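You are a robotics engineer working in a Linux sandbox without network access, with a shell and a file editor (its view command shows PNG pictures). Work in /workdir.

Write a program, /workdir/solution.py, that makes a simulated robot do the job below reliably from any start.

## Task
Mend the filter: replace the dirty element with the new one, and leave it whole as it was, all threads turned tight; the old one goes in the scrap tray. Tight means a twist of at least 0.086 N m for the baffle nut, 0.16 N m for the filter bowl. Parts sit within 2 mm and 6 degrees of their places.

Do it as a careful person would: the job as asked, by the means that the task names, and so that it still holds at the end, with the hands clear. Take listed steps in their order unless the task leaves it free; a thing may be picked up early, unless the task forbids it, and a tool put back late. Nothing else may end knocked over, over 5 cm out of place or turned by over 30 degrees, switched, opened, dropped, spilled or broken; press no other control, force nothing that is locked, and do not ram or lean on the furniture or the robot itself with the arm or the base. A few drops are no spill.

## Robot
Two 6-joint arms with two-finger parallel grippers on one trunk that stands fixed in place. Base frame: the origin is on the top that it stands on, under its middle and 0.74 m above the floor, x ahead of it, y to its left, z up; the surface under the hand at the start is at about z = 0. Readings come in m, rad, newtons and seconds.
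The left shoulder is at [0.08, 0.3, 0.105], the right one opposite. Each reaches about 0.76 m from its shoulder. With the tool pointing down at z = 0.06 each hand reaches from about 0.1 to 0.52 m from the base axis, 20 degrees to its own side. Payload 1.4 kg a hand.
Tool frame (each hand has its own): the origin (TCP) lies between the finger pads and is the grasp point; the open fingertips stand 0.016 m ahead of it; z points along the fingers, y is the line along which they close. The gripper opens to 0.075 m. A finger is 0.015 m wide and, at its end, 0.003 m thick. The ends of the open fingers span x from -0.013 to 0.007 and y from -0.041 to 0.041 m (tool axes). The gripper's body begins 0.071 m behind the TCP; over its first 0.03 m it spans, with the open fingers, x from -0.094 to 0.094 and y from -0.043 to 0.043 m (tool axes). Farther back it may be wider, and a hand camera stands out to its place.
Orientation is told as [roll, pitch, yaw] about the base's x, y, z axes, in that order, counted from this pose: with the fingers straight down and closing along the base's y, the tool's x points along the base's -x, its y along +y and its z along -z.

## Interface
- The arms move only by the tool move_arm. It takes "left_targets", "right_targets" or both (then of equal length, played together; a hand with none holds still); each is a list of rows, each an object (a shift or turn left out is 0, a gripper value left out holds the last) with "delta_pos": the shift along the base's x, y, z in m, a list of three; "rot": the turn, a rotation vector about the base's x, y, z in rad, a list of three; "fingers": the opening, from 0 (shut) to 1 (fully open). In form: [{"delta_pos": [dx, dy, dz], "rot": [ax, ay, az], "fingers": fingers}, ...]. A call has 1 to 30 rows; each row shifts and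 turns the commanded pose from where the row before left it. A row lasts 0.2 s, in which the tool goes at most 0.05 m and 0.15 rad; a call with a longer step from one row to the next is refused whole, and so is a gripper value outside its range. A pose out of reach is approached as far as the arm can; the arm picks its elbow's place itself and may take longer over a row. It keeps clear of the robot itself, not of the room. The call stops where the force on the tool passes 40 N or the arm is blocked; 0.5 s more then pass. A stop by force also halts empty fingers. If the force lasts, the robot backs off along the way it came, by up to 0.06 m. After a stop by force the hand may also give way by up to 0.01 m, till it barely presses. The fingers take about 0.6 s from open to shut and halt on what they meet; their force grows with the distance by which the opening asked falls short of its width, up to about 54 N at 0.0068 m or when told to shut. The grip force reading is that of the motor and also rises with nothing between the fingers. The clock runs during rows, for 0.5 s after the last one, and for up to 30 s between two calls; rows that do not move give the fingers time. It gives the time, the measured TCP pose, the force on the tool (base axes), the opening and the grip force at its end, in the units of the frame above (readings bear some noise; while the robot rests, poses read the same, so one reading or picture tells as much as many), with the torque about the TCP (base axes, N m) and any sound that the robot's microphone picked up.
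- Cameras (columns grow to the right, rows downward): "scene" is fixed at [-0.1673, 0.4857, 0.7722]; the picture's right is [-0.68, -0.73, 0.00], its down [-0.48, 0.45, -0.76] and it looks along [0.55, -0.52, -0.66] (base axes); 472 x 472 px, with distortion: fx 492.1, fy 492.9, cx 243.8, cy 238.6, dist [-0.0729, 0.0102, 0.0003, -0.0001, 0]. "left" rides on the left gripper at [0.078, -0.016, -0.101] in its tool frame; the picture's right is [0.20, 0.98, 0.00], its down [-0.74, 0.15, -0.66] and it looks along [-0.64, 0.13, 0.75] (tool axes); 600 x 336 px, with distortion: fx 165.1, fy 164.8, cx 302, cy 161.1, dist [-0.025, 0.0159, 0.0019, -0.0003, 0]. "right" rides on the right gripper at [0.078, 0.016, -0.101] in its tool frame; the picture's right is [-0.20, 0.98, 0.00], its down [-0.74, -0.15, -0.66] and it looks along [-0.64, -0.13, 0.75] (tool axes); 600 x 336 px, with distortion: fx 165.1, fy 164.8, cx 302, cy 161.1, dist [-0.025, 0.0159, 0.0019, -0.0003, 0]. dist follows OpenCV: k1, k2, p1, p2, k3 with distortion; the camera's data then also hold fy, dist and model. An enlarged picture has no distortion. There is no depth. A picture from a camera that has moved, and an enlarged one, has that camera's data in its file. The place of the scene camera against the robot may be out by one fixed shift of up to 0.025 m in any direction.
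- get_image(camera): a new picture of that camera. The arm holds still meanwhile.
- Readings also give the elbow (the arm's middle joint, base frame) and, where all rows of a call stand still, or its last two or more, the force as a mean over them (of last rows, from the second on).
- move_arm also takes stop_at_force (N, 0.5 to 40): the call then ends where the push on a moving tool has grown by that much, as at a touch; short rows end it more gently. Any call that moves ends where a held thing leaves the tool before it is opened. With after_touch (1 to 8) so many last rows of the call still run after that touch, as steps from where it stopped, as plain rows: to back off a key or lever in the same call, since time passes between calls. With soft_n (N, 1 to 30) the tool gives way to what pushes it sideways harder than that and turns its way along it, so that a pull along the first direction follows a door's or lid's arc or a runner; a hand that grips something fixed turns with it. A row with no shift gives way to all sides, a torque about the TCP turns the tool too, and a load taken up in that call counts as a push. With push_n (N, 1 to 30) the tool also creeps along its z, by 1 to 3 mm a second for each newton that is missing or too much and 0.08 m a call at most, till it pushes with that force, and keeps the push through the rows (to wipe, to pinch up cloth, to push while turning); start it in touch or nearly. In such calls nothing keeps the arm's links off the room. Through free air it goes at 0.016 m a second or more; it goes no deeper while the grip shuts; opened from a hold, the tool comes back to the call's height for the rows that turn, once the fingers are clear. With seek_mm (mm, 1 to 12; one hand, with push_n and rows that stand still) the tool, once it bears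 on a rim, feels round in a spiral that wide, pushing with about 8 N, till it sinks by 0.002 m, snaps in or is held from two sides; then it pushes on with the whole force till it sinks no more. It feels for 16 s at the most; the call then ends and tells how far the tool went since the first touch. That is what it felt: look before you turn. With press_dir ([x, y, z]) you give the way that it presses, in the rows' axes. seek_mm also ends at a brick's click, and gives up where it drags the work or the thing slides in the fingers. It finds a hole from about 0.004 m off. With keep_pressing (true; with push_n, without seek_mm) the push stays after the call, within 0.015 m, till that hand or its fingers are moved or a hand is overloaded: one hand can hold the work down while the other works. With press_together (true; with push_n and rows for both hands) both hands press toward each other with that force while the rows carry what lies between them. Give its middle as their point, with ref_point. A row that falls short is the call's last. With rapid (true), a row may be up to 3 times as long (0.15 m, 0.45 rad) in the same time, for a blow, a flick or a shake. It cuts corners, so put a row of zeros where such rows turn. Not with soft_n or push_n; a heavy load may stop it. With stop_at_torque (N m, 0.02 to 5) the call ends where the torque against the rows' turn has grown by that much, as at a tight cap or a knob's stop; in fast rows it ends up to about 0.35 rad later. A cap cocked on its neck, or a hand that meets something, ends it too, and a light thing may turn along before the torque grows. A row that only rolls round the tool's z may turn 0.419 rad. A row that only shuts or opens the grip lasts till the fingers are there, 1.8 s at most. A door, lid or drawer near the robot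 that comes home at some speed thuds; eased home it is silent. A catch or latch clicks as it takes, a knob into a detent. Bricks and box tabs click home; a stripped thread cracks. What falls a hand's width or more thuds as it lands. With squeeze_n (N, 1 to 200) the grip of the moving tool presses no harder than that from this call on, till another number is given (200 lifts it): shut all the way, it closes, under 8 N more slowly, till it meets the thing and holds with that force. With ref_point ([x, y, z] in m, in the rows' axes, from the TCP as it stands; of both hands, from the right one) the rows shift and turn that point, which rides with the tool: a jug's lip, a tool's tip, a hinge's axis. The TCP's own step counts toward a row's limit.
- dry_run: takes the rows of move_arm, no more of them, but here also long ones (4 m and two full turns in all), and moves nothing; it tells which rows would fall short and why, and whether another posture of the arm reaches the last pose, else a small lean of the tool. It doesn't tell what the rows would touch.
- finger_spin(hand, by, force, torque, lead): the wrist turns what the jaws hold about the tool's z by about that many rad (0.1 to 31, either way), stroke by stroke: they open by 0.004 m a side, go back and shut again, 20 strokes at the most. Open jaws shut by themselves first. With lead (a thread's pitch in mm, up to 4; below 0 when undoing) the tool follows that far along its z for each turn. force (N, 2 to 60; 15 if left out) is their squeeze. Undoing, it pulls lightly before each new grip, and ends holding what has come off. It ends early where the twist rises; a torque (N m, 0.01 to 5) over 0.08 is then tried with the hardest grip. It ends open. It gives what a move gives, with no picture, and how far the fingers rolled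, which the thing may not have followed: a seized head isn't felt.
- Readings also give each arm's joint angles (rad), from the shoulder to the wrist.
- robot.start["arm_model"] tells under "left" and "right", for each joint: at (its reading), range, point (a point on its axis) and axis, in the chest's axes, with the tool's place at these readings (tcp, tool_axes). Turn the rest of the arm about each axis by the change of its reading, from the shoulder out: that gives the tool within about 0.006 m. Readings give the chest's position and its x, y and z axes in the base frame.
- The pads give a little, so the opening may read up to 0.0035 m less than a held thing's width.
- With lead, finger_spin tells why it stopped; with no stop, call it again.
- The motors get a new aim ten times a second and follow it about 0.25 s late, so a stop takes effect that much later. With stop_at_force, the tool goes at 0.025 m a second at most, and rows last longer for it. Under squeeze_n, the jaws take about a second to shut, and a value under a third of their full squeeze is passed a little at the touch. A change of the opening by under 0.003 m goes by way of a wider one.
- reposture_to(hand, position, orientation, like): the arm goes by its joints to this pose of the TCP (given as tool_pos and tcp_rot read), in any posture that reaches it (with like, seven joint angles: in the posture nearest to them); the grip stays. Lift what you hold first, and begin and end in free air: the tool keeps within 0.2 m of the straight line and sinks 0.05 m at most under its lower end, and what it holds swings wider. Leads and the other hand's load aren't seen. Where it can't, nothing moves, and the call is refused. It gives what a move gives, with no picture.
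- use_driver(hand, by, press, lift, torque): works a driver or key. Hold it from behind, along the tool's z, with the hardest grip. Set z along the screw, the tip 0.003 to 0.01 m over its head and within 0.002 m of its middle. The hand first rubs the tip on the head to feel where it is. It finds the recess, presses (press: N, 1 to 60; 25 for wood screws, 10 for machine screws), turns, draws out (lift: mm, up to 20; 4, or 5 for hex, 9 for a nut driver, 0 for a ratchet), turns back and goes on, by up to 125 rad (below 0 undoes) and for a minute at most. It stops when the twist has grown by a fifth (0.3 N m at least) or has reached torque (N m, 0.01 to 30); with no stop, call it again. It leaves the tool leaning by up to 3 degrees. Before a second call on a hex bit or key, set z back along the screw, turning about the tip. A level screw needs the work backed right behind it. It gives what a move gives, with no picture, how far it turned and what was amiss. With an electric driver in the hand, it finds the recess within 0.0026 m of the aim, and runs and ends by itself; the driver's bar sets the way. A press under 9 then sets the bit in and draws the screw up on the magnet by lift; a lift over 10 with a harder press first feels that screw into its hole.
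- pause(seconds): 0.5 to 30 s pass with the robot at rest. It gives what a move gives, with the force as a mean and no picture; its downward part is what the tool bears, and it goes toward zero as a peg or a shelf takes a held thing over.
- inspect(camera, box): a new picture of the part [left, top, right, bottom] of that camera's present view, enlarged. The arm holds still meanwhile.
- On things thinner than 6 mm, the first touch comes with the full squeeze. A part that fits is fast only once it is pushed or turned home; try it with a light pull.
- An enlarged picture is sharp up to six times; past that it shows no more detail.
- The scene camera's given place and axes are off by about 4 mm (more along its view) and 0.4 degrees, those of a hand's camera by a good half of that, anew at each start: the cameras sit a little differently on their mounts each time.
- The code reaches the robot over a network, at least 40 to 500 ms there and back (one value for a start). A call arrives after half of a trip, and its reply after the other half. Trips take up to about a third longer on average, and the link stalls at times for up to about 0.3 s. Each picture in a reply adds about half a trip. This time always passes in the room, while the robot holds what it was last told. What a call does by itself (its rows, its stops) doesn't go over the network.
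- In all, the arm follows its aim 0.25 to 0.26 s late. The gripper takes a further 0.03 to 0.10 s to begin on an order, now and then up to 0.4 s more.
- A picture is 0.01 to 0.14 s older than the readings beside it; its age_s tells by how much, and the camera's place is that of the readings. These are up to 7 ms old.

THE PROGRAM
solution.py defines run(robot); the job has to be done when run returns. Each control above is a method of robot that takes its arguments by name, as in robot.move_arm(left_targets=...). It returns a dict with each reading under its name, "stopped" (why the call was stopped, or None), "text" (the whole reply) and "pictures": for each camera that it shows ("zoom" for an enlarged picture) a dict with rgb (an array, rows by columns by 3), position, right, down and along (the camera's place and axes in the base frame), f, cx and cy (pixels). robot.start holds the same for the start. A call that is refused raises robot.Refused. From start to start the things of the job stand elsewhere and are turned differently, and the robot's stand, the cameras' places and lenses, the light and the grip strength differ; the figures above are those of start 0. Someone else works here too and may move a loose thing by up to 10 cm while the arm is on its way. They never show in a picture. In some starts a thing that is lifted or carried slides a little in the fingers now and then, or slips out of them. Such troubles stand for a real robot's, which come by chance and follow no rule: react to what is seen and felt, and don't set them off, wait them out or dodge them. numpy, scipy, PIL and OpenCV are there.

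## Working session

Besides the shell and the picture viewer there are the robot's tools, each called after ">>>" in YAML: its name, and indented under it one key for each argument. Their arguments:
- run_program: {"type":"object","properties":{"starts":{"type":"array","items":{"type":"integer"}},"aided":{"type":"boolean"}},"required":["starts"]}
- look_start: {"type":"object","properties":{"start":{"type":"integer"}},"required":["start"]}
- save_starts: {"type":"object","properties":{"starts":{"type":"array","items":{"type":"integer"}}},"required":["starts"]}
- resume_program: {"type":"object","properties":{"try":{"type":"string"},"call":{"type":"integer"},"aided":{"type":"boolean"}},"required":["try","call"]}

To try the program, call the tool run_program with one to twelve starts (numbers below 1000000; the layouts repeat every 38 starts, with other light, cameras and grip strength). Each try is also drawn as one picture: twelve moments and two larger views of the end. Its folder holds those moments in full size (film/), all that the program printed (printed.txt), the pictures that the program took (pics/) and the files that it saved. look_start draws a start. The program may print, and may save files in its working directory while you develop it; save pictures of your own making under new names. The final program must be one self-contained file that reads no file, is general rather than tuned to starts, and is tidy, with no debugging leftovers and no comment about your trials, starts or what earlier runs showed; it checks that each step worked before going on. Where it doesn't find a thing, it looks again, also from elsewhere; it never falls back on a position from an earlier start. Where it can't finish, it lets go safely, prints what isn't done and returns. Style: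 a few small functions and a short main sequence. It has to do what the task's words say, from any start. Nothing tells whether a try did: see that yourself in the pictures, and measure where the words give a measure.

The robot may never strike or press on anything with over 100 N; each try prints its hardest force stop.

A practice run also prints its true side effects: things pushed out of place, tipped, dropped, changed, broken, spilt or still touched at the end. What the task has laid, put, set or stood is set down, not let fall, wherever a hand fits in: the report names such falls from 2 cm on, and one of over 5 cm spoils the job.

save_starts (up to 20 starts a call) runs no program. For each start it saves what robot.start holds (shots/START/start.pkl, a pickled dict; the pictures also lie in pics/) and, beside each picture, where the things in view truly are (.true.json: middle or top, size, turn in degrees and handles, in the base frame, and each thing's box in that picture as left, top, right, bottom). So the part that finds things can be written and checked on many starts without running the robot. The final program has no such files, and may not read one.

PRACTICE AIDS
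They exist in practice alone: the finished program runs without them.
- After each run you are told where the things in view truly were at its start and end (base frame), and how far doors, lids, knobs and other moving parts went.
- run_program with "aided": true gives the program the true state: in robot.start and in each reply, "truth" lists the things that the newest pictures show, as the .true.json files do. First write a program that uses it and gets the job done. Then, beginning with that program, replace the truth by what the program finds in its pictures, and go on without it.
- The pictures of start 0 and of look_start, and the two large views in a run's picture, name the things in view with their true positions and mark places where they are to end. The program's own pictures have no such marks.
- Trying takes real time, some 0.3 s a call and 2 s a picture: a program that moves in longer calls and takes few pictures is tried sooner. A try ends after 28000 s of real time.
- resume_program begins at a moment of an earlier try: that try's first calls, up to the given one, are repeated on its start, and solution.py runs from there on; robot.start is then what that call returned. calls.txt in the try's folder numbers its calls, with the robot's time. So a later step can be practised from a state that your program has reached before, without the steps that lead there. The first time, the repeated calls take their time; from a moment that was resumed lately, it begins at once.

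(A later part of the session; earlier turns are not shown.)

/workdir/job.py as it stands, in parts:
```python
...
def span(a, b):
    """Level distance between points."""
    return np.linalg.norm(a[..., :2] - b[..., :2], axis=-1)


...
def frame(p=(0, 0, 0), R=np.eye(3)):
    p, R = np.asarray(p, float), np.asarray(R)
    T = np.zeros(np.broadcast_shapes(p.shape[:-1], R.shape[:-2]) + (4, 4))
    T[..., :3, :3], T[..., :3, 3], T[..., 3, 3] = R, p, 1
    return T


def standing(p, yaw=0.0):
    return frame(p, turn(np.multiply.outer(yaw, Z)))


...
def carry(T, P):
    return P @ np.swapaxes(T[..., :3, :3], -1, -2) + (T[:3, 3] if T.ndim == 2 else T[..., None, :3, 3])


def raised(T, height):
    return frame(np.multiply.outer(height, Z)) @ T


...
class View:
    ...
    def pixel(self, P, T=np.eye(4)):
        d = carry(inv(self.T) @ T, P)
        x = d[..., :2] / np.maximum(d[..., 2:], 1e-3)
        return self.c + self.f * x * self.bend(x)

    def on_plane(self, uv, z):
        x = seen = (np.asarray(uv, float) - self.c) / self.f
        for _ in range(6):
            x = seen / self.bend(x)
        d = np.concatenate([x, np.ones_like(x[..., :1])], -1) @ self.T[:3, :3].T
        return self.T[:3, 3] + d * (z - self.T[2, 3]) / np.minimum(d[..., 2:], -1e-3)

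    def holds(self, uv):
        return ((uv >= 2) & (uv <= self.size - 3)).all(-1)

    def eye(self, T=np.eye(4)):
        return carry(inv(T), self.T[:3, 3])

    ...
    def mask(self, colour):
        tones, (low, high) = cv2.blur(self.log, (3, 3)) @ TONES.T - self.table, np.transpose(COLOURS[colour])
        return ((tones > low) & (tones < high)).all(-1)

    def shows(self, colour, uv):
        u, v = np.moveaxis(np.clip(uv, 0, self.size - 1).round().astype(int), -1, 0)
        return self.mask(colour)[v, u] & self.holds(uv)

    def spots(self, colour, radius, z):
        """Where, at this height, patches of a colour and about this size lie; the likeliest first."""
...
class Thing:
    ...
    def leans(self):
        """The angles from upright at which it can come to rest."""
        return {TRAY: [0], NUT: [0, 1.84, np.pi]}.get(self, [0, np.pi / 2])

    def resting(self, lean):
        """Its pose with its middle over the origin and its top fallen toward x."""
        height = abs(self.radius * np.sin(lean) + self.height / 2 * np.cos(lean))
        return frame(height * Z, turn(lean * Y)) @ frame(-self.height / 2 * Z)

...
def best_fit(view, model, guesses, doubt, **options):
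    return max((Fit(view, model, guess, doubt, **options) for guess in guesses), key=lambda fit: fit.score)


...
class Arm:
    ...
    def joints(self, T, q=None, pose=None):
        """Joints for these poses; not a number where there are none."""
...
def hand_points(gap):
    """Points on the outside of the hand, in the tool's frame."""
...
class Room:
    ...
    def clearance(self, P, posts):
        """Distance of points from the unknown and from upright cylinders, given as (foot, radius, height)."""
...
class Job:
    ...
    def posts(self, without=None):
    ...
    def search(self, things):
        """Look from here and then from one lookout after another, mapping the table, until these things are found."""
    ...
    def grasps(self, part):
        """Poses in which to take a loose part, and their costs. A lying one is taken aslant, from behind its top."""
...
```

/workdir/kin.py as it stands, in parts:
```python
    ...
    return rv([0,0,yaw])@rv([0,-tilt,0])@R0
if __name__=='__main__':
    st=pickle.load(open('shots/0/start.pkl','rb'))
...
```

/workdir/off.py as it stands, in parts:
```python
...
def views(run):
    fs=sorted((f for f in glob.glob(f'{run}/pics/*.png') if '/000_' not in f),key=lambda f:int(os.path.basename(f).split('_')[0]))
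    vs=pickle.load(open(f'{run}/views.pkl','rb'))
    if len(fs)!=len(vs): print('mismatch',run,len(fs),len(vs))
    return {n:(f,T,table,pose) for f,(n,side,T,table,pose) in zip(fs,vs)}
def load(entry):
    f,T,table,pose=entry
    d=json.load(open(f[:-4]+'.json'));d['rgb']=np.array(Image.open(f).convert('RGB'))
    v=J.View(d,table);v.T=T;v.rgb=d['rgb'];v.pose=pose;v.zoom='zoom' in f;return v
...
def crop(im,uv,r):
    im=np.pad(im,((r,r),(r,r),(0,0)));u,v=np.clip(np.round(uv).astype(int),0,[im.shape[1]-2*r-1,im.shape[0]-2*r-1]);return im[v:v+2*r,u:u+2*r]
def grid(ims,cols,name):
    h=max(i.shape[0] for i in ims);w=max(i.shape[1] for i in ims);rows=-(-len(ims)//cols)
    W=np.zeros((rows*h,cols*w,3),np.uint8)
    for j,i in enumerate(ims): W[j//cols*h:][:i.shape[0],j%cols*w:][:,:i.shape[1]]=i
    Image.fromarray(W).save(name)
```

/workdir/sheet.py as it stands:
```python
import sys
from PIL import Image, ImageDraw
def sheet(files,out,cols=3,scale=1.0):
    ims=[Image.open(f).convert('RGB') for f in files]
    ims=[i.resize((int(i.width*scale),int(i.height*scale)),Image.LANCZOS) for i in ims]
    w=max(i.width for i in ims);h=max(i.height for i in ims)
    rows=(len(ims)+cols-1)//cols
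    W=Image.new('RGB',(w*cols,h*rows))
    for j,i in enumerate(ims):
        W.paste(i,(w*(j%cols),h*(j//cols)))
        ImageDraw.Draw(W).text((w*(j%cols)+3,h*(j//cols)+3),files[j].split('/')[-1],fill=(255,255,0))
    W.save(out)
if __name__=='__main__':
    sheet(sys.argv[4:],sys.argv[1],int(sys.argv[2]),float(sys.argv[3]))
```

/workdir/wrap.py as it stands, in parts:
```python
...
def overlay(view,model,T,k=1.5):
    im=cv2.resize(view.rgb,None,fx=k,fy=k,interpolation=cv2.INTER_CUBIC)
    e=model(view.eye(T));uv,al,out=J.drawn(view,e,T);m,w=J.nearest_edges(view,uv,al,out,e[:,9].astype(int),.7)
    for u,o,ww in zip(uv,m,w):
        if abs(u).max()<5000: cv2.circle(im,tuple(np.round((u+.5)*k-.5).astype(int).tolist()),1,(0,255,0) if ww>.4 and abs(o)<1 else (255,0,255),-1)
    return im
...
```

>>> resume_program:
  try: "023_start28"
  call: 113
  aided: true

```text
start 28: the program ran to its end; ended at 156 s after 8 calls; force stops 0; side effects: wj bowl is still touched; picture: runs/026_start28/film.png
truly, at the start (base frame, m): new element middle [0.237, 0.139, 0.014], turned 119.0 degrees; baffle nut middle [0.318, 0.025, 0.091], turned -90.0 degrees; filter bowl middle [0.318, 0.025, 0.086], turned -90.0 degrees; bowl guard middle [0.318, 0.025, 0.074], turned -90.0 degrees; dirty element middle [0.318, 0.025, 0.068], turned -90.0 degrees; scrap tray top [0.253, -0.1, 0.004], turned 78.0 degrees; green lens middle [0.278, 0.395, 0.029], turned 90.0 degrees; buzzer middle [0.368, 0.46, 0.014], turned 90.0 degrees; red lens middle [0.248, 0.48, 0.029], turned 90.0 degrees; scrap tray middle [0.253, -0.1, 0.015], turned -102.0 degrees; air filter leaflet middle [0.524, 0.07, 0.133], turned -79.0 degrees; signal tower leaflet middle [0.587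, 0.585, 0.133], turned -90.0 degrees
truly, at the end (base frame, m): new element middle [0.237, 0.139, 0.014], turned 119.0 degrees; baffle nut middle [0.318, 0.025, 0.091], turned -90.0 degrees; filter bowl middle [0.32, 0.023, 0.111], turned 60.0 degrees; bowl guard middle [0.224, 0.101, 0.03], turned -94.0 degrees; dirty element middle [0.318, 0.025, 0.068], turned -90.0 degrees; scrap tray top [0.253, -0.1, 0.004], turned 78.0 degrees; scrap tray middle [0.253, -0.1, 0.015], turned -102.0 degrees; air filter leaflet middle [0.524, 0.07, 0.133], turned -79.0 degrees; green lens middle [0.278, 0.395, 0.029], turned 90.0 degrees; buzzer middle [0.368, 0.46, 0.014], turned 90.0 degrees
start tcp [316.4, 26.1, 81.7] roll -1.90 lean 0 gap 0.043 F [-1.4, 2.6, 0.4] Mz 0.0 foot-axis [1.4, 0.3, 47.0] ([0.318, 0.025, 0.089], 60.0, 0, 2) 
pull 0.007 tcp [319.3, 23.3, 90.5] roll -1.90 lean 1 gap 0.043 F [0.1, 2.1, -2.0] Mz 0.01 foot-axis [4.6, -2.8, 55.8] ([0.32, 0.022, 0.098], 60.0, 1, 4) 
pull 0.014 tcp [319.1, 23.4, 97.4] roll -1.90 lean 1 gap 0.043 F [0.8, -1.0, -0.9] Mz 0.02 foot-axis [4.3, -2.6, 62.7] ([0.32, 0.022, 0.105], 60.0, 0, 6) 
pull 0.021 tcp [318.0, 23.4, 104.1] roll -1.90 lean 0 gap 0.043 F [4.5, -4.2, 0.7] Mz -0.06 foot-axis [3.2, -2.5, 69.4] ([0.32, 0.023, 0.111], 60.0, 0, 8)
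```

```bash
cd /workdir && grep -n "DROPPED" -B8 -A26 runs/023_start14/log.txt | cut -c1-215 | head -50; echo; grep -n "SETBACK\|DROPPED\|=== STEP" runs/023_start24/log.txt runs/023_start14/log.txt runs/023_start21/log.txt| cut -c1-210
```

```text
290-[366 559] height_on_filter filter bowl   est None lean 0.0 true ([0.268, 0.075, 0.086], 57.0, 0, 366) z 0.04482148063220959
291-[366 559] === STEP 8 put on the bowl guard
292-[368 561] travel  tcp [318.7, 177.4, 92.6] roll 0.40 lean 17 gap 0.0749 F [-2.2, 1.5, -0.3] Mz 0.01 
293-[369 561]   fit measure 0.81 d [1.0, 1.3, 0.9] [0.2, 0.0, -0.0]
294-[369 561] measure bowl guard True  est [319.2, 179.3, 29.5] lean 0.0 true ([0.323, 0.182, 0.03], -67.0, 0, 369)
295-[372 566] grip bowl guard  tcp [316.7, 182.0, 43.7] roll 0.40 lean 17 gap 0.0512 F [-0.5, -1.1, 1.5] Mz 0.03 foot-axis [53.9, 109.2, -0.3] 
296-[372 566] pick_up bowl guard  tcp [316.7, 182.0, 43.7] roll 0.40 lean 17 gap 0.0512 F [-0.5, -1.1, 1.5] Mz 0.03 foot-axis [53.9, 109.2, -0.3] 
297-[375 570]   HEARD : thud
298:[375 570] DROPPED bowl guard
299-[375 570] SETBACK in travel dropped on purpose tcp [315.2, 164.5, 190.8] roll 0.34 lean 17 gap 0.0512 F [1.7, -2.5, 0.8] Mz 0.03 foot-axis [52.4, 91.9, 146.8]
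300-[377 572] travel  tcp [318.4, 179.4, 91.2] roll 0.42 lean 18 gap 0.0191 F [1.9, -2.3, 1.9] Mz 0.05 foot-axis [55.9, 106.3, 47.2] 
301-[389 588] let_go  tcp [322.0, 183.7, 96.8] roll 0.40 lean 19 gap 0.0119 F [4.2, -1.0, -0.3] Mz -0.04 
302-[390 588]   fit measure 0.14 d [9.2, -7.1, 4.6] [0.0, 0.1, -0.0]
303-[390 588] measure bowl guard False  est [323.6, 179.7, 26.1] lean 0.0 true ([0.328, 0.183, 0.086], -70.0, 3, 390)
304-[392 588]   fit measure 0.10 d [3.2, 6.2, 5.8] [0.0, 0.1, 0.0]
305-[392 588]   fit measure 0.37 d [1.4, -4.5, -0.2] [0.0, -0.0, -9.0]
306-[392 588] measure bowl guard False  est [323.6, 179.7, 26.1] lean 0.0 true ([0.328, 0.183, 0.086], -70.0, 3, 392)
307-[393 588]   fit measure 0.11 d [3.1, 8.8, 7.0] [0.0, 0.0, -0.0]
308-[393 588]   fit measure 0.20 d [-1.8, 14.8, 2.3] [-0.0, -0.0, 3.4]
309-[393 588] measure bowl guard False  est [323.6, 179.7, 26.1] lean 0.0 true ([0.328, 0.183, 0.087], -70.0, 4, 393)
310-[394 588]   fit measure 0.23 d [-15.1, -5.2, -0.1] [-0.1, 0.0, -0.0]
311-[394 588]   fit measure 0.37 d [-12.3, -8.9, -0.1] [0.0, -0.0, 0.4]
312-[394 588] measure bowl guard False  est [323.6, 179.7, 26.1] lean 0.0 true ([0.328, 0.183, 0.087], -70.0, 3, 394)
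313-[395 594] travel  tcp [291.9, 254.4, 198.7] roll 2.30 lean 10 gap 0.0125 F [0.5, -1.7, 0.5] Mz 0.0 
314-[397 594]   fit measure 0.31 d [-0.7, -8.8, -1.1] [0.2, 0.0, -0.0]
315-[397 594]   fit measure 0.67 d [3.9, -8.5, 0.1] [0.0, -0.0, 5.5]
316-[397 594] measure bowl guard True  est [502.9, 180.6, 26.1] lean 1.6 true ([0.298, 0.257, 0.188], 37.0, 22, 397)
317-[397 594] search   
318-[397 594] set_down  tcp [291.9, 254.4, 198.7] roll 2.30 lean 10 gap 0.0125 F [0.5, -1.7, 0.5] Mz 0.0 
319-[397 594] free_hand  tcp [291.9, 254.4, 198.7] roll 2.30 lean 10 gap 0.0125 F [0.5, -1.7, 0.5] Mz 0.0 
320-[398 600] travel  tcp [266.0, 70.2, 170.3] roll -0.01 lean 17 gap 0.0125 F [-0.4, 3.0, -1.9] Mz 0.03 
321-[399 600]   fit calibrate 0.54 d [0.3, -0.3, 0.4] [0.2, 0.2, 0.1]
322-[400 600]   fit height_on_filter 0.02 d [-0.2, -0.1, -0.1] [-0.0, 0.0, 0.0]
323-[400 600] height_on_filter bowl guard   est None lean 1.6 true ([0.269, 0.068, 0.158], -93.0, 4, 400) z None
324-[402 600]   fit measure 0.49 d [-3.7, -2.2, 2.9] [0.4, 0.2, -0.0]

runs/023_start24/log.txt:1:[0 0] === STEP 0 find the filter, the new element and the scrap tray
runs/023_start24/log.txt:44:[59 85] === STEP 1 take off the bowl guard
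runs/023_start24/log.txt:55:[80 114] === STEP 2 unscrew the filter bowl
runs/023_start24/log.txt:79:[120 192] === STEP 3 unscrew the baffle nut
runs/023_start24/log.txt:122:[186 339] DROPPED baffle nut
runs/023_start24/log.txt:123:[186 339] SETBACK in travel dropped on purpose tcp [267.5, 72.8, 126.3] roll 1.90 lean 1 gap 0.0 F [0.5, 0.0, 0.0] Mz 0.0 foot-axis [-0.1, 1.3, 103.6]
runs/023_start24/log.txt:140:[212 378] === STEP 4 put the dirty element in the scrap tray
runs/023_start24/log.txt:152:[233 408] === STEP 5 put on the new element
runs/023_start24/log.txt:181:[258 451] DROPPED new element
runs/023_start24/log.txt:182:[258 451] SETBACK in travel dropped on purpose tcp [190.3, 65.3, 134.3] roll -0.75 lean 17 gap 0.048 F [3.5, -3.8, 3.3] Mz -0.04 foot-axis [-77.5, -8.6, 111.3]
runs/023_start24/log.txt:264:[327 543] === STEP 6 screw the baffle nut tight
runs/023_start24/log.txt:310:[392 704] === STEP 7 screw the filter bowl tight
runs/023_start24/log.txt:318:[397 709] SETBACK in pick_up the hand has no room or does not reach tcp [159.5, 22.0, 120.7] roll -0.39 lean 0 gap 0.0688 F [-0.6, 1.9, -0.1] Mz -0.01
runs/023_start24/log.txt:361:[429 769] SETBACK in search the filter bowl is not to be seen tcp [291.0, 256.0, 198.9] roll 2.22 lean 11 gap 0.0688 F [0.4, -0.8, -0.7] Mz -0.04
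runs/023_start24/log.txt:386:[455 824] SETBACK in search the filter bowl is not to be seen tcp [292.3, 257.5, 202.2] roll 2.24 lean 10 gap 0.0688 F [3.0, -1.7, 4.3] Mz -0.09
runs/023_start24/log.txt:432:[488 886] SETBACK in search the filter bowl is not to be seen tcp [291.8, 253.1, 200.3] roll 2.23 lean 10 gap 0.0688 F [0.1, 0.3, -0.6] Mz -0.06
runs/023_start24/log.txt:478:[521 948] SETBACK in search the filter bowl is not to be seen tcp [292.9, 253.8, 196.9] roll 2.22 lean 10 gap 0.0688 F [3.0, -0.5, 1.6] Mz -0.08
runs/023_start24/log.txt:512:[550 1006] SETBACK in search the filter bowl is not to be seen tcp [291.9, 256.1, 203.0] roll 2.24 lean 10 gap 0.0688 F [3.7, -1.3, 3.5] Mz -0.01
runs/023_start14/log.txt:1:[0 0] === STEP 0 find the filter, the new element and the scrap tray
runs/023_start14/log.txt:66:[66 70] === STEP 1 take off the bowl guard
runs/023_start14/log.txt:77:[86 93] === STEP 2 unscrew the filter bowl
runs/023_start14/log.txt:101:[126 159] === STEP 3 unscrew the baffle nut
runs/023_start14/log.txt:149:[205 299] === STEP 4 put the dirty element in the scrap tray
runs/023_start14/log.txt:161:[225 319] === STEP 5 put on the new element
runs/023_start14/log.txt:162:[225 319] SETBACK in pick_up the hand has no room or does not reach tcp [191.6, -48.7, 69.0] roll -0.37 lean 17 gap 0.0492 F [0.0, 0.6, -3.3] Mz -0.03
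runs/023_start14/log.txt:217:[265 358] === STEP 6 screw the baffle nut tight
runs/023_start14/log.txt:263:[329 494] === STEP 7 screw the filter bowl tight
runs/023_start14/log.txt:291:[366 559] === STEP 8 put on the bowl guard
runs/023_start14/log.txt:298:[375 570] DROPPED bowl guard
runs/023_start14/log.txt:299:[375 570] SETBACK in travel dropped on purpose tcp [315.2, 164.5, 190.8] roll 0.34 lean 17 gap 0.0512 F [1.7, -2.5, 0.8] Mz 0.03 foot-axis [52.4, 91.9, 146.8]
runs/023_start14/log.txt:328:[402 600] SETBACK in pick_up the hand has no room or does not reach tcp [265.8, 70.2, 170.0] roll -0.01 lean 17 gap 0.0125 F [-0.4, 3.0, -1.9] Mz 0.03
runs/023_start14/log.txt:338:[407 602] SETBACK in pick_up the hand has no room or does not reach tcp [264.0, 73.7, 168.5] roll 0.00 lean 17 gap 0.0129 F [1.9, -2.6, 1.8] Mz -0.01
runs/023_start14/log.txt:348:[412 605] SETBACK in pick_up the hand has no room or does not reach tcp [265.2, 70.2, 173.5] roll -0.00 lean 18 gap 0.0132 F [0.2, 1.8, -1.3] Mz 0.0
runs/023_start14/log.txt:358:[417 607] SETBACK in pick_up the hand has no room or does not reach tcp [263.7, 72.3, 169.3] roll -0.01 lean 17 gap 0.0132 F [-1.1, 1.1, -0.6] Mz 0.01
runs/023_start14/log.txt:368:[422 609] SETBACK in pick_up the hand has no room or does not reach tcp [264.4, 72.6, 169.0] roll 0.01 lean 17 gap 0.0135 F [-2.3, 1.8, -1.6] Mz -0.02
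runs/023_start21/log.txt:1:[0 0] === STEP 0 find the filter, the new element and the scrap tray
runs/023_start21/log.txt:26:[40 54] === STEP 1 take off the bowl guard
runs/023_start21/log.txt:37:[60 83] === STEP 2 unscrew the filter bowl
runs/023_start21/log.txt:65:[101 154] === STEP 3 unscrew the baffle nut
runs/023_start21/log.txt:109:[171 299] DROPPED baffle nut
runs/023_start21/log.txt:110:[171 299] SETBACK in travel dropped on purpose tcp [266.6, -436.3, 135.8] roll 0.03 lean 0 gap 0.0339 F [-0.3, -0.4, -1.6] Mz -0.02 foot-axis [-5.5, -162.4, 113.9]
runs/023_start21/log.txt:141:[213 344] === STEP 4 put the dirty element in the scrap tray
runs/023_start21/log.txt:159:[240 376] === STEP 5 put on the new element
runs/023_start21/log.txt:160:[240 376] SETBACK in pick_up the hand has no room or does not reach tcp [355.7, -453.2, 66.2] roll -0.25 lean 18 gap 0.0496 F [-0.6, 0.9, -2.6] Mz -0.06
runs/023_start21/log.txt:225:[293 442] === STEP 6 screw the baffle nut tight
runs/023_start21/log.txt:271:[358 594] === STEP 7 screw the filter bowl tight
runs/023_start21/log.txt:278:[368 611] DROPPED filter bowl
runs/023_start21/log.txt:279:[368 611] SETBACK in travel dropped on purpose tcp [182.0, -59.8, 154.2] roll 0.96 lean 0 gap 0.0406 F [-0.9, -3.5, -2.9] Mz 0.03 foot-axis [-88.8, 215.6, 120.2]
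runs/023_start21/log.txt:281:[370 613] SETBACK in travel stopped in row 3 (right hand): the force on the tool passed its limit at 40 N (the readings are from after the stop); the commanded pose is now the measu
runs/023_start21/log.txt:323:[429 710] === STEP 8 put on the bowl guard
```

```bash
cd /workdir && for s in 14 21; do grep "new element True" runs/023_start$s/log.txt | head -3 | cut -c1-200; done; echo; sed -n 310,330p runs/023_start24/log.txt | cut -c1-200;  grep "measure filter bowl" runs/023_start24/log.txt | head -2| cut -c1-200; echo; sed -n 181,263p runs/023_start24/log.txt | grep -v "  fit" | cut -c1-190 | head -44
```

```text
[62 67] measure new element True  est [-56.2, 148.9, 13.3] lean 1.6 true ([0.193, 0.085, 0.014], -23.0, 0, 62)
[245 338] measure new element True  est [187.9, 85.3, 11.6] lean 0.0 true ([0.193, 0.085, 0.014], -23.0, 0, 245)
[248 341] measure new element True  est [187.7, 82.3, 15.2] lean 0.0 true ([0.193, 0.085, 0.014], -23.0, 0, 248)
[39 54] measure new element True  est [-57.0, -142.8, 13.3] lean 1.6 true ([0.308, -0.168, 0.014], -39.0, 0, 39)
[246 379] measure new element True  est [314.6, -164.7, 13.6] lean 0.0 true ([0.308, -0.168, 0.014], -39.0, 0, 246)
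[259 397] measure new element True  est [311.0, -166.6, 14.2] lean 0.0 true ([0.308, -0.168, 0.014], -39.0, 0, 259)

[392 704] === STEP 7 screw the filter bowl tight
[394 709] travel  tcp [159.5, 22.0, 120.7] roll -0.39 lean 0 gap 0.0688 F [-0.6, 1.9, -0.1] Mz -0.01 
[395 709]   fit measure 0.01 d [-2.0, -0.2, -0.0] [0.0, 0.0, -0.0]
[395 709] measure filter bowl False  est [160.0, 20.8, 43.4] lean 0.0 true ([0.101, -0.051, 0.042], -77.0, 0, 395)
[397 709]   fit measure 0.59 d [0.0, 1.4, 1.0] [-0.3, 0.1, -0.0]
[397 709]   fit measure 0.30 d [4.8, -0.5, 0.4] [-0.0, 0.1, -9.2]
[397 709] measure filter bowl True  est [98.7, -55.5, 43.0] lean 0.0 true ([0.101, -0.051, 0.042], -77.0, 0, 397)
[397 709] search   
[397 709] SETBACK in pick_up the hand has no room or does not reach tcp [159.5, 22.0, 120.7] roll -0.39 lean 0 gap 0.0688 F [-0.6, 1.9, -0.1] Mz -0.01
[397 709] free_hand  tcp [159.5, 22.0, 120.7] roll -0.39 lean 0 gap 0.0688 F [-0.6, 1.9, -0.1] Mz -0.01 
[398 713] travel  tcp [269.7, 71.8, 168.7] roll 0.01 lean 17 gap 0.0688 F [1.7, -1.4, 0.8] Mz -0.05 
[399 713]   fit calibrate 0.73 d [1.7, -0.3, -0.2] [0.3, 0.2, 0.2]
[400 713]   fit height_on_filter 0.12 d [0.7, -0.6, 5.9] [-0.0, -0.1, -0.0]
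[400 713] height_on_filter filter bowl   est None lean 0.0 true ([0.101, -0.051, 0.042], -77.0, 0, 400) z None
[402 713]   fit measure 0.34 d [-3.8, 2.1, -0.6] [-0.1, 0.1, 0.0]
[402 713]   fit measure 0.23 d [-13.6, -6.3, 5.7] [-0.0, 0.0, -29.4]
[402 713] measure filter bowl False  est None lean 0.0 true ([0.101, -0.051, 0.042], -77.0, 0, 402)
[403 721] travel  tcp [289.4, 252.7, 200.0] roll 2.22 lean 11 gap 0.0688 F [3.0, -1.4, 2.9] Mz -0.07 
[405 725] travel  tcp [255.3, 299.5, 190.7] roll 0.83 lean 10 gap 0.0688 F [-2.4, -0.2, -3.8] Mz 0.08 
[407 725]   fit measure 0.18 d [22.3, 4.1, 3.7] [0.1, 0.0, -0.0]
[407 725]   fit measure 0.28 d [-18.7, 9.4, 0.4] [-0.0, 0.2, -13.7]
[120 192] measure filter bowl True  est [160.0, 20.8, 43.4] lean 0.0 true ([0.162, 0.024, 0.042], -74.0, 0, 120)
[395 709] measure filter bowl False  est [160.0, 20.8, 43.4] lean 0.0 true ([0.101, -0.051, 0.042], -77.0, 0, 395)

[258 451] DROPPED new element
[258 451] SETBACK in travel dropped on purpose tcp [190.3, 65.3, 134.3] roll -0.75 lean 17 gap 0.048 F [3.5, -3.8, 3.3] Mz -0.04 foot-axis [-77.5, -8.6, 111.3]
[260 456] travel  tcp [316.7, 324.4, 69.1] roll 0.92 lean 17 gap 0.0 F [-0.3, -0.1, 3.5] Mz -0.05 foot-axis [50.9, 252.7, 46.1] 
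[273 471] let_go  tcp [321.6, 318.3, 55.6] roll 0.93 lean 18 gap 0.0488 F [0.4, 0.8, -3.1] Mz -0.02 
[274 471] measure new element False  est [320.8, 321.1, 6.0] lean 0.0 true ([0.185, 0.07, 0.014], 123.0, 0, 274)
[276 471] measure new element False  est [320.8, 321.1, 6.0] lean 0.0 true ([0.185, 0.07, 0.014], 123.0, 0, 276)
[277 471] measure new element False  est [320.8, 321.1, 6.0] lean 0.0 true ([0.185, 0.07, 0.014], 123.0, 0, 277)
[278 478] travel  tcp [290.0, 253.8, 200.0] roll 2.21 lean 11 gap 0.0488 F [0.8, 2.2, 0.5] Mz -0.07 
[280 478] measure new element False  est [320.8, 321.1, 6.0] lean 0.0 true ([0.185, 0.07, 0.014], 123.0, 0, 280)
[281 478] measure new element False  est [320.8, 321.1, 6.0] lean 0.0 true ([0.185, 0.07, 0.014], 123.0, 0, 281)
[282 484] travel  tcp [256.1, 297.3, 188.7] roll 0.83 lean 9 gap 0.0488 F [-3.0, -0.9, -3.6] Mz 0.1 
[284 484] measure new element False  est [320.8, 321.1, 6.0] lean 0.0 true ([0.185, 0.07, 0.014], 123.0, 0, 284)
[285 484] measure new element False  est [320.8, 321.1, 6.0] lean 0.0 true ([0.185, 0.07, 0.014], 123.0, 0, 285)
[286 484] measure new element False  est [320.8, 321.1, 6.0] lean 0.0 true ([0.185, 0.07, 0.014], 123.0, 0, 286)
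[287 490] travel  tcp [294.2, 341.2, 202.1] roll -0.58 lean 11 gap 0.0488 F [4.3, 0.7, 4.7] Mz 0.1 
[289 490] measure new element True  est [182.4, 72.7, 11.7] lean 0.0 true ([0.185, 0.07, 0.014], 123.0, 0, 289)
[289 490] search   
[289 490] set_down  tcp [294.2, 341.2, 202.1] roll -0.58 lean 11 gap 0.0488 F [4.3, 0.7, 4.7] Mz 0.1 
[289 490] free_hand  tcp [294.2, 341.2, 202.1] roll -0.58 lean 11 gap 0.0488 F [4.3, 0.7, 4.7] Mz 0.1 
[290 494] travel  tcp [270.2, 72.4, 168.3] roll 0.00 lean 17 gap 0.0488 F [-4.3, 5.1, -5.0] Mz -0.05 
[292 494] height_on_filter new element   est None lean 0.0 true ([0.185, 0.07, 0.014], 123.0, 0, 292) z None
[294 494] measure new element False  est None lean 0.0 true ([0.185, 0.07, 0.014], 123.0, 0, 294)
[295 494] measure new element False  est None lean 0.0 true ([0.185, 0.07, 0.014], 123.0, 0, 295)
[296 503] travel  tcp [288.6, 253.8, 201.9] roll 2.22 lean 11 gap 0.0488 F [1.3, -0.6, 0.8] Mz -0.06 
[298 503] measure new element False  est None lean 0.0 true ([0.185, 0.07, 0.014], 123.0, 0, 298)
[299 503] measure new element False  est None lean 0.0 true ([0.185, 0.07, 0.014], 123.0, 0, 299)
[300 508] travel  tcp [257.8, 297.6, 189.9] roll 0.83 lean 10 gap 0.0488 F [-1.5, -0.9, -1.0] Mz 0.09 
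[302 508] measure new element False  est None lean 0.0 true ([0.185, 0.07, 0.014], 123.0, 0, 302)
[303 508] measure new element False  est None lean 0.0 true ([0.185, 0.07, 0.014], 123.0, 0, 303)
[304 508] measure new element False  est None lean 0.0 true ([0.185, 0.07, 0.014], 123.0, 0, 304)
[305 515] travel  tcp [293.4, 341.1, 200.9] roll -0.59 lean 10 gap 0.0488 F [2.6, -0.7, 1.4] Mz 0.09 
[307 515] measure new element True  est [182.4, 72.0, 11.8] lean 0.0 true ([0.185, 0.07, 0.014], 123.0, 0, 307)
[307 515] search   
[309 520] travel  tcp [182.3, 73.1, 61.1] roll -1.14 lean 17 gap 0.0488 F [-1.4, 2.2, 0.9] Mz 0.0 
[310 520] measure new element True  est [182.7, 65.5, 16.9] lean 0.0 true ([0.185, 0.07, 0.014], 123.0, 0, 310)
[313 526] grip new element  tcp [182.3, 68.1, 25.7] roll -1.15 lean 17 gap 0.0236 F [0.3, 0.6, 2.2] Mz -0.01 foot-axis [-86.2, -5.5, 2.7] 
[313 526] pick_up new element  tcp [182.3, 68.1, 25.7] roll -1.15 lean 17 gap 0.0236 F [0.3, 0.6, 2.2] Mz -0.01 foot-axis [-86.2, -5.5, 2.7] 
[315 530] travel  tcp [268.4, 74.7, 123.1] roll -0.00 lean 18 gap 0.0236 F [-0.4, 0.4, 1.8] Mz -0.11 foot-axis [2.2, 1.3, 100.1] 
[316 530] see_load   est [272.0, 71.2, 112.4] lean 0.0 true ([0.27, 0.075, 0.113], -172.0, 1, 316) held [2.8, 0.2, 25.1] [-17.6, 0.0]
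[321 537] enters new element True tcp [264.7, 74.9, 108.4] roll -0.00 lean 18 gap 0.0236 F [1.2, -0.4, 2.3] Mz 0.03 foot-axis [0.7, -0.7, 83.8] 
[322 539] press_home new element  tcp [264.2, 74.3, 77.7] roll -0.00 lean 18 gap 0.0236 F [0.5, -0.6, 5.0] Mz 0.04 foot-axis [0.1, -1.2, 53.0] 
[325 543] let_go  tcp [264.5, 73.3, 116.5] roll -0.01 lean 18 gap 0.0496 F [-0.9, 2.7, -4.1] Mz -0.04 
[327 543] height_on_filter new element   est None lean 0.0 true ([0.268, 0.075, 0.068], -171.0, 0, 327) z 0.05407227862543395
```

```bash
cd /workdir && python3 sheet.py /tmp/s.png 3 0.8 runs/023_start24/film/*11*.png runs/023_start24/ov/397_measure.jpg runs/023_start24/ov/402_measure.jpg 2>&1 | tail -1; ls runs/023_start24/film; cd /tmp && python3 - <<'EOF'
import sys; sys.path.insert(0,'/workdir')
import wrap,pickle,numpy as np, job as J
j,n,truth=pickle.load(open('/workdir/runs/023_start24/ck_7.pkl','rb'))
arm=j.arm;print(arm.range)
part=J.BOWL
j.place[part]=J.standing(np.array([.0987,-.0555,.001]))
poses,cost=j.grasps(part)
slack=arm.slack(arm.joints(np.array([poses,J.raised(poses,0.02)]))).min(0)
room=j.room.clearance(J.carry(poses,J.hand_points(0.07)),j.posts(part)).min(-1)
print(slack.round(2)); print((room*1000).round())
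print([(p.round(3),r,h) for p,r,h in j.posts(part) if r>.003])
EOF
```

```text
00_0s.png
01_37s.png
02_76s.png
03_109s.png
04_157s.png
05_227s.png
06_359s.png
07_495s.png
08_650s.png
09_763s.png
10_898s.png
11_1006s.png
[[-2.583  3.019]
 [-1.536  2.059]
 [ 0.035  3.054]
 [-1.536  1.536]
 [ 0.035  3.107]
 [-2.059  2.059]]
[[ 0.38  0.44  0.42  0.4   0.38  0.37  0.37  0.37  0.38  0.39  0.41  0.43  0.37]
 [ 0.29  0.44  0.51  0.56  0.6   0.63  0.63  0.62  0.59  0.55  0.49  0.43  0.27]
 [ 0.17  0.43  0.58  0.71  0.82  0.88  0.9   0.88  0.81  0.7   0.57  0.42  0.16]
 [ 0.52  0.39  0.26  0.14  0.04 -0.03 -0.05 -0.03  0.03  0.13  0.24  0.38  0.51]
 [ 0.55  0.33  0.12 -0.06 -0.22 -0.34 -0.4  -0.35 -0.23 -0.07  0.11  0.32  0.54]]
[[0. 0. 0. 0. 0. 0. 0. 0. 0. 0. 0. 0. 0.]
 [0. 0. 0. 0. 0. 0. 0. 0. 0. 0. 0. 0. 0.]
 [0. 0. 0. 0. 0. 0. 0. 0. 0. 0. 0. 0. 0.]
 [0. 0. 0. 0. 0. 0. 0. 0. 0. 0. 0. 0. 0.]
 [0. 0. 0. 0. 0. 6. 0. 0. 0. 2. 0. 0. 0.]]
[(array([0., 0., 0.]), 0.065, 1), (array([ 0.268,  0.072, -0.   ]), 0.04, 0.045), (array([0.06 , 0.3  , 0.064]), 0.04, 0.13), (array([ 0.06 , -0.3  ,  0.064]), 0.04, 0.13), (array([ 0.259, -0.299,  0.195]), 0.07, 1), (array([ 0.268,  0.072, -0.   ]), 0.0145, 0.1), (array([ 0.302,  0.203, -0.001]), 0.026, 0.06), (array([ 0.275, -0.093,  0.004]), 0.012, 0.028)]
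```

View /tmp/s.png

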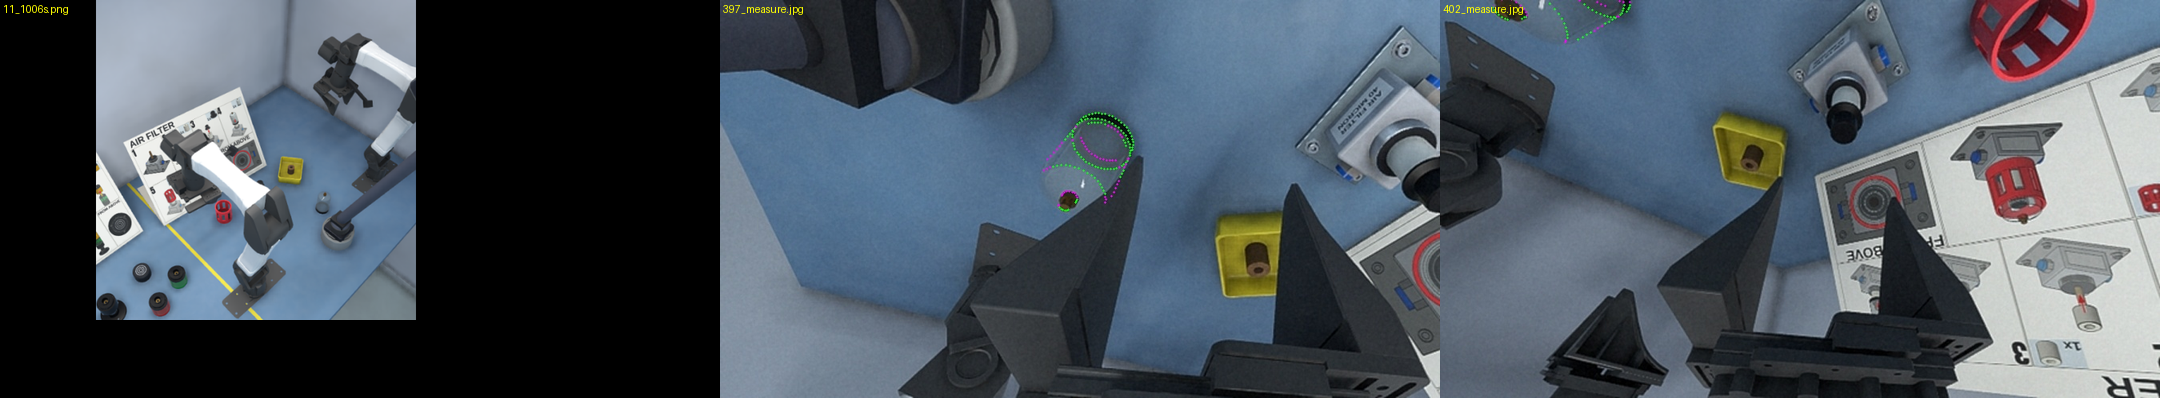

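```bash
cd /workdir && ls runs/023_start24 | head -30; ls runs | tr '\n' ' ' | cut -c1-3000; python3 - <<'EOF'
import re,glob,numpy as np
print()
for run in sorted(glob.glob('runs/02[0-3]_*')+glob.glob('runs/01[5-9]_*')):
    try: L=open(run+'/log.txt').read().split('\n')
    except: continue
    last={};out=[];step=0
    for l in L:
        if '=== STEP' in l: step=l.split()[4]
        m=re.search(r'\] (?:grip|DROPPED) (bowl guard|filter bowl|baffle nut|dirty element|new element)',l)
        if m: last.pop(m[1],None)
        m=re.search(r'\] (?:measure|recognise|locate) (.+?) (True|False)?\s.*true \((\[.*?\])',l)
        if m:
            p=np.array(eval(m[3]));n=m[1].strip()
            if n in last and np.linalg.norm(p-last[n])>0.008: out.append(f"s{step} {n} {last[n][:2]}->{p[:2]} {np.linalg.norm(p-last[n]):.3f}")
            last[n]=p
    print(run[5:],out)
EOF
```

```text
calls.txt
ck_0.pkl
ck_1.pkl
ck_2.pkl
ck_3.pkl
ck_4.pkl
ck_5.pkl
ck_6.pkl
ck_7.pkl
film
film.png
log.txt
map.png
ov
pics
printed.txt
solution.py
views.pkl
002_start1 004_start2 005_start2 006_start22 006_start26 006_start30 006_start4 006_start7 006_start8 007_start0 007_start10 007_start15 007_start2 008_start8 009_start31 010_start31 011_start31 012_start31 013_start31 014_start31 015_start7 016_start31 017_start31 018_start31 019_start12 019_start17 019_start20 019_start22 019_start25 019_start29 019_start33 019_start34 019_start37 019_start4 019_start6 019_start9 020_start12 020_start17 020_start22 020_start29 020_start37 020_start4 021_start1 021_start11 021_start12 021_start13 021_start14 021_start16 021_start17 021_start22 021_start29 021_start3 021_start4 021_start5 022_start14 023_start11 023_start12 023_start14 023_start18 023_start19 023_start21 023_start23 023_start24 023_start27 023_start28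 023_start29 023_start32 024_start39 025_start12 026_start28 

019_start12 []
019_start17 []
019_start20 []
019_start22 []
019_start25 []
019_start29 []
019_start33 []
019_start34 []
019_start37 []
019_start4 []
019_start6 []
019_start9 []
020_start12 []
020_start17 []
020_start22 []
020_start29 []
020_start37 []
020_start4 ['s2 filter bowl [ 0.314 -0.368]->[ 0.26  -0.391] 0.059']
021_start1 []
021_start11 []
021_start12 []
021_start13 []
021_start14 []
021_start16 []
021_start17 []
021_start22 []
021_start29 ['s7 filter bowl [ 0.272 -0.203]->[ 0.215 -0.198] 0.057']
021_start3 ['s5 new element [ 0.253 -0.21 ]->[ 0.158 -0.208] 0.095']
021_start4 []
021_start5 []
022_start14 []
023_start11 []
023_start12 []
023_start14 ['s8 bowl guard [0.328 0.183]->[0.298 0.257] 0.129', 's8 bowl guard [0.298 0.257]->[0.269 0.068] 0.194']
023_start18 []
023_start19 ['s2 filter bowl [0.195 0.059]->[0.192 0.138] 0.079']
023_start21 ['s5 new element [ 0.308 -0.168]->[ 0.334 -0.2  ] 0.041']
023_start23 []
023_start24 ['s7 filter bowl [0.162 0.024]->[ 0.101 -0.051] 0.097']
023_start27 []
023_start28 []
023_start29 []
023_start32 []
```

```bash
cd /workdir && cat > t11.py <<'EOF'
import sys,re,glob,pickle,numpy as np,cv2
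from functools import partial
from multiprocessing import Pool
import job as J, off
TH={t.name:t for t in (J.GUARD,J.BOWL,J.NUT,J.OLD,J.NEW,J.TRAY)}
def feats(view,thing,model,T):
    uv=view.pixel(model(view.eye(T))[:,:3],T)
    m=np.zeros(view.log.shape[:2],np.uint8);cv2.fillConvexPoly(m,cv2.convexHull(np.int32(np.clip(uv,-2000,2000))),1)
    d=lambda k:cv2.dilate(m,np.ones((k,k)))
    band=d(21)>d(9);ins=cv2.erode(m,np.ones((5,5)))>0
    if not ins.any() or not band.any(): return 0,0,0
    tb=view.mask('table')
    return view.mask(thing.colour)[ins].mean(),1-tb[ins].mean(),tb[band].mean()
def one(run):
    out=[]
    try: V=off.views(run)
    except Exception as e: return out
    wide=None
    for l in open(run+'/log.txt'):
        m=re.match(r'\[(\d+) \d+\] measure (.+?) (True|False)\s+est (.+?) lean (\S+) true \((\[.*?\]), (\S+), (\S+), (\d+)\)',l)
        if not m: continue
        n,thing,true,tilt=int(m[1]),TH[m[2]],np.array(eval(m[6])),float(m[8])
        if n not in V: continue
        view=off.load(V[n])
        prev=[k for k in V if k<n and 'zoom' not in V[k][0] and np.allclose(V[k][1],V[n][1],atol=1e-4)]
        centre=view.on_plane(view.size/2,thing.patch()[1])
        spot=centre
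        if prev:
            sp=off.load(V[max(prev)]).spots(thing.colour,*thing.patch())[:4]
            sp=[s for s in sp if view.holds(view.pixel(s))]
            if sp: spot=min(sp,key=lambda s:np.linalg.norm(view.pixel(s)-view.size/2))
        for lean in thing.leans():
            patch=J.carry(thing.resting(lean),thing.patch()[1]*J.Z)
            yaws=np.arange(12)*np.pi/6 if lean or thing is J.TRAY else np.zeros(1)
            poses=J.standing(view.on_plane(view.pixel(spot),patch[2]),yaws)@J.frame(-patch)
            if not prev and m[3]=='True':
                if abs(lean-float(m[5]))>.1: continue
                c=np.array(eval(m[4]))/1000;poses=J.standing(c*[1,1,0]+0*yaws[:,None],yaws)
            doubt=[0.008,0.008,0.005,0.01,0.01,0.3 if lean or thing is J.TRAY else 1e-4]
            model=partial(J.placed,thing.edges,thing.resting(lean))
            fit=J.best_fit(view,model,poses,doubt,search=54)
            good=J.span(fit.T[:3,3],true)<0.022 and abs(np.degrees(lean)-tilt)<30
            out.append(dict(run=run,n=n,thing=thing.name,lean=round(lean,1),good=bool(good),near=J.span(fit.T[:3,3],true),score=fit.score,col=view.shows(thing.colour,fit.coloured).mean(),f=feats(view,thing,model,fit.T),T=fit.T,dist=np.linalg.norm(view.eye()-fit.T[:3,3]),wide=bool(prev)))
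    return out
if __name__=='__main__':
    with Pool(8) as p: R=sum(p.map(one,sorted(glob.glob('runs/023_*'))),[])
    pickle.dump(R,open('/tmp/R.pkl','wb'));print(len(R))
EOF
nproc; time OMP_NUM_THREADS=1 OPENBLAS_NUM_THREADS=1 python3 t11.py
```

```text
2
708
real	1m3.468s
user	1m55.058s
sys	0m1.262s
```

```bash
cd /workdir && python3 - <<'EOF'
import pickle,numpy as np
R=pickle.load(open('/tmp/R.pkl','rb'))
for th in sorted({r['thing'] for r in R}):
  for lean in sorted({r['lean'] for r in R if r['thing']==th}):
    G=[r for r in R if r['thing']==th and r['lean']==lean and r['good']]
    B=[r for r in R if r['thing']==th and r['lean']==lean and not r['good'] and r['score']>.36]
    f=lambda r:f"{r['score']:.2f}/{r['col']:.2f}/{r['f'][0]:.2f}/{r['f'][1]:.2f}/{r['f'][2]:.2f}"
    print('==',th,lean,len(G),len(B))
    if G:
        A=np.array([[r['score'],r['col'],*r['f']] for r in G]);print('  good min',A.min(0).round(2),'p10',np.percentile(A,10,axis=0).round(2),'med',np.median(A,0).round(2))
        print('  worst',[f(r)+f"@{r['run'][-2:]}:{r['n']}" for r in sorted(G,key=lambda r:r['score'])[:4]])
    print('  bad',[f(r)+f"@{r['run'][-2:]}:{r['n']}{'n' if r['near']<.03 else ''}" for r in sorted(B,key=lambda r:-r['score'])[:9]])
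EOF
```

```text
== baffle nut 0 27 1
  good min [0.86 1.   0.67 0.99 0.77] p10 [0.95 1.   0.93 1.   0.86] med [0.99 1.   1.   1.   1.  ]
  worst ['0.86/1.00/0.98/0.99/1.00@11:247', '0.92/1.00/0.97/1.00/1.00@21:193', '0.94/1.00/1.00/1.00/0.89@12:193', '0.96/1.00/0.94/1.00/0.83@18:348']
  bad ['0.99/1.00/1.00/1.00/1.00@11:250n']
== baffle nut 1.8 0 4
  bad ['0.64/0.82/0.95/0.98/1.00@21:193n', '0.51/0.75/0.95/0.96/1.00@11:247n', '0.45/0.76/0.93/0.95/0.96@21:188n', '0.38/0.85/0.98/0.98/0.95@11:242n']
== baffle nut 3.1 0 1
  bad ['0.67/1.00/1.00/1.00/0.88@11:242n']
== bowl guard 0 21 7
  good min [0.11 0.55 0.55 0.6  0.61] p10 [0.6  0.93 0.81 0.92 0.76] med [0.79 1.   0.83 0.94 0.84]
  worst ['0.11/0.55/0.55/0.60/0.61@14:390', '0.57/0.93/0.82/0.93/0.81@23:372', '0.60/0.95/0.82/0.92/0.85@23:389', '0.66/0.98/0.82/0.93/0.80@23:68']
  bad ['0.82/1.00/0.84/0.97/0.93@11:61n', '0.82/1.00/0.84/0.99/0.87@11:363n', '0.51/1.00/0.77/1.00/0.00@14:422', '0.51/1.00/0.77/1.00/0.00@14:417', '0.51/1.00/0.77/1.00/0.00@14:407', '0.49/1.00/0.77/1.00/0.00@14:412', '0.49/1.00/0.77/1.00/0.00@14:402']
== bowl guard 1.6 0 8
  bad ['0.43/0.70/0.75/0.87/0.90@23:386n', '0.42/0.93/0.75/1.00/0.00@14:402', '0.42/0.93/0.75/1.00/0.00@14:417', '0.42/0.93/0.75/1.00/0.00@14:407', '0.41/0.93/0.75/1.00/0.00@14:412', '0.40/0.93/0.75/1.00/0.00@14:422', '0.37/0.53/0.70/1.00/0.00@14:392', '0.37/0.93/0.84/0.91/0.28@14:394']
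== dirty element 0 10 4
  good min [0.77 0.75 0.66 1.   0.  ] p10 [0.78 0.78 0.85 1.   0.  ] med [0.82 0.92 0.98 1.   0.  ]
  worst ['0.77/0.92/0.97/1.00/0.00@29:190', '0.78/1.00/1.00/1.00/0.00@18:252', '0.80/0.92/0.98/1.00/0.00@12:214', '0.81/1.00/1.00/1.00/0.00@14:225']
  bad ['0.81/0.81/0.91/1.00/0.76@23:216n', '0.78/0.88/0.93/1.00/0.00@23:244n', '0.76/0.91/0.97/1.00/0.43@23:224n', '0.74/0.91/0.97/1.00/0.62@23:221n']
== dirty element 1.6 0 2
  bad ['0.68/0.68/0.96/1.00/0.64@23:221n', '0.40/0.35/0.71/0.87/0.46@23:216n']
== filter bowl 0 29 2
  good min [0.34 0.   0.   0.13 0.51] p10 [0.53 0.74 0.03 0.28 0.8 ] med [0.63 0.85 0.04 0.44 1.  ]
  worst ['0.34/0.80/0.11/0.29/1.00@24:402', '0.35/0.85/0.11/0.30/1.00@24:460', '0.41/0.00/0.00/1.00/0.51@27:253', '0.56/0.90/0.03/0.47/1.00@21:101']
  bad ['0.61/0.95/0.05/0.52/0.88@11:101n', '0.60/1.00/0.05/0.55/0.88@11:325n']
== filter bowl 1.6 15 8
  good min [0.37 0.5  0.01 0.46 0.79] p10 [0.38 0.65 0.01 0.47 0.79] med [0.45 0.85 0.03 0.66 0.89]
  worst ['0.37/1.00/0.03/0.67/0.84@27:120', '0.38/1.00/0.03/0.65/0.85@27:154', '0.39/0.90/0.03/0.66/0.85@27:225', '0.39/1.00/0.03/0.66/0.85@27:189']
  bad ['0.43/0.30/0.01/0.67/0.66@27:170', '0.43/0.20/0.02/0.21/0.44@24:483', '0.41/0.15/0.00/0.45/0.70@27:125', '0.41/0.35/0.01/0.73/0.66@27:108', '0.40/0.15/0.00/0.45/0.71@27:159', '0.37/0.00/0.00/0.51/0.22@27:185', '0.37/0.00/0.00/1.00/0.49@19:125', '0.36/0.00/0.00/0.51/0.22@27:117']
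== new element 0 35 13
  good min [0.31 0.   0.   0.57 0.2 ] p10 [0.47 0.42 0.54 0.92 0.54] med [0.76 0.72 0.75 1.   1.  ]
  worst ['0.31/0.35/0.25/1.00/0.40@21:256', '0.37/0.00/0.00/0.87/0.20@21:249', '0.37/0.42/0.66/0.99/0.58@18:62', '0.41/0.35/0.65/1.00/0.60@14:61']
  bad ['0.71/0.62/0.49/0.95/1.00@11:201n', '0.69/0.66/0.67/0.90/1.00@11:37n', '0.46/0.61/0.72/1.00/0.56@28:36', '0.45/0.44/0.38/1.00/0.43@27:388', '0.42/0.39/0.28/1.00/0.48@27:36', '0.40/0.53/0.53/1.00/0.44@27:452', '0.39/0.01/0.00/0.86/0.33@21:262', '0.38/0.38/0.26/1.00/0.44@27:426', '0.38/0.54/0.54/1.00/0.43@27:441']
== new element 1.6 9 86
  good min [0.72 0.47 0.76 1.   0.4 ] p10 [0.73 0.47 0.82 1.   0.55] med [0.9  0.55 0.88 1.   0.67]
  worst ['0.72/0.70/0.92/1.00/0.90@18:299', '0.73/0.55/0.76/1.00/0.71@27:430', '0.74/0.97/0.96/1.00/0.66@18:279', '0.88/1.00/0.94/1.00/0.40@18:303']
  bad ['0.62/0.83/0.78/1.00/0.52@28:36', '0.60/0.00/0.00/1.00/0.14@24:281', '0.60/0.52/1.00/1.00/0.20@14:62', '0.57/0.56/1.00/1.00/0.21@21:39', '0.57/0.89/0.98/1.00/1.00@24:289n', '0.56/0.02/0.00/0.86/0.51@14:236', '0.56/0.00/0.00/1.00/0.36@14:51', '0.56/0.61/0.40/1.00/0.46@27:463', '0.56/0.86/0.84/0.95/0.61@27:377']
== scrap tray 0 25 2
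  good min [0.45 0.37 0.4  0.7  0.52] p10 [0.5  0.44 0.61 0.89 0.55] med [0.68 0.55 0.84 1.   0.77]
  worst ['0.45/0.37/0.58/0.94/0.58@12:46', '0.46/0.51/0.59/0.70/0.86@21:225', '0.47/0.54/0.65/0.78/0.85@21:223', '0.54/0.60/0.84/0.97/0.56@18:244']
  bad ['0.69/0.67/0.99/1.00/0.98@11:42n', '0.38/0.24/0.62/0.72/1.00@27:43']
```

```bash
cd /workdir && python3 - <<'EOF'
import pickle,numpy as np,off,job as J,cv2
from functools import partial
R=pickle.load(open('/tmp/R.pkl','rb'))
G=[r for r in R if r['thing']=='filter bowl' and r['lean']==1.6 and r['good']]
print([(r['run'][-2:],r['n'],round(r['score'],2),round(r['dist'],2)) for r in G])
ims=[]
seen=set()
for r in sorted(G,key=lambda r:r['dist'])[::2][:6]:
    v=off.load(off.views(r['run'])[r['n']])
    model=partial(J.placed,J.BOWL.edges,J.BOWL.resting(np.pi/2))
    k=3
    im=off.overlay(v,model,r['T'],k)
    c=v.pixel(J.carry(r['T'],0.022*J.Z))*k
    ims.append(off.crop(im,c,240))
off.grid(ims,3,'/tmp/s.png')
EOF
```

```text
[('27', 120, np.float64(0.37), np.float64(0.35)), ('27', 124, np.float64(0.45), np.float64(0.3)), ('27', 131, np.float64(0.47), np.float64(0.54)), ('27', 136, np.float64(0.43), np.float64(0.32)), ('27', 154, np.float64(0.38), np.float64(0.35)), ('27', 158, np.float64(0.46), np.float64(0.3)), ('27', 171, np.float64(0.43), np.float64(0.33)), ('27', 189, np.float64(0.39), np.float64(0.35)), ('27', 193, np.float64(0.46), np.float64(0.3)), ('27', 200, np.float64(0.5), np.float64(0.54)), ('27', 205, np.float64(0.43), np.float64(0.33)), ('27', 225, np.float64(0.39), np.float64(0.35)), ('27', 228, np.float64(0.46), np.float64(0.3)), ('27', 234, np.float64(0.5), np.float64(0.53)), ('27', 237, np.float64(0.57), np.float64(0.18))]
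```

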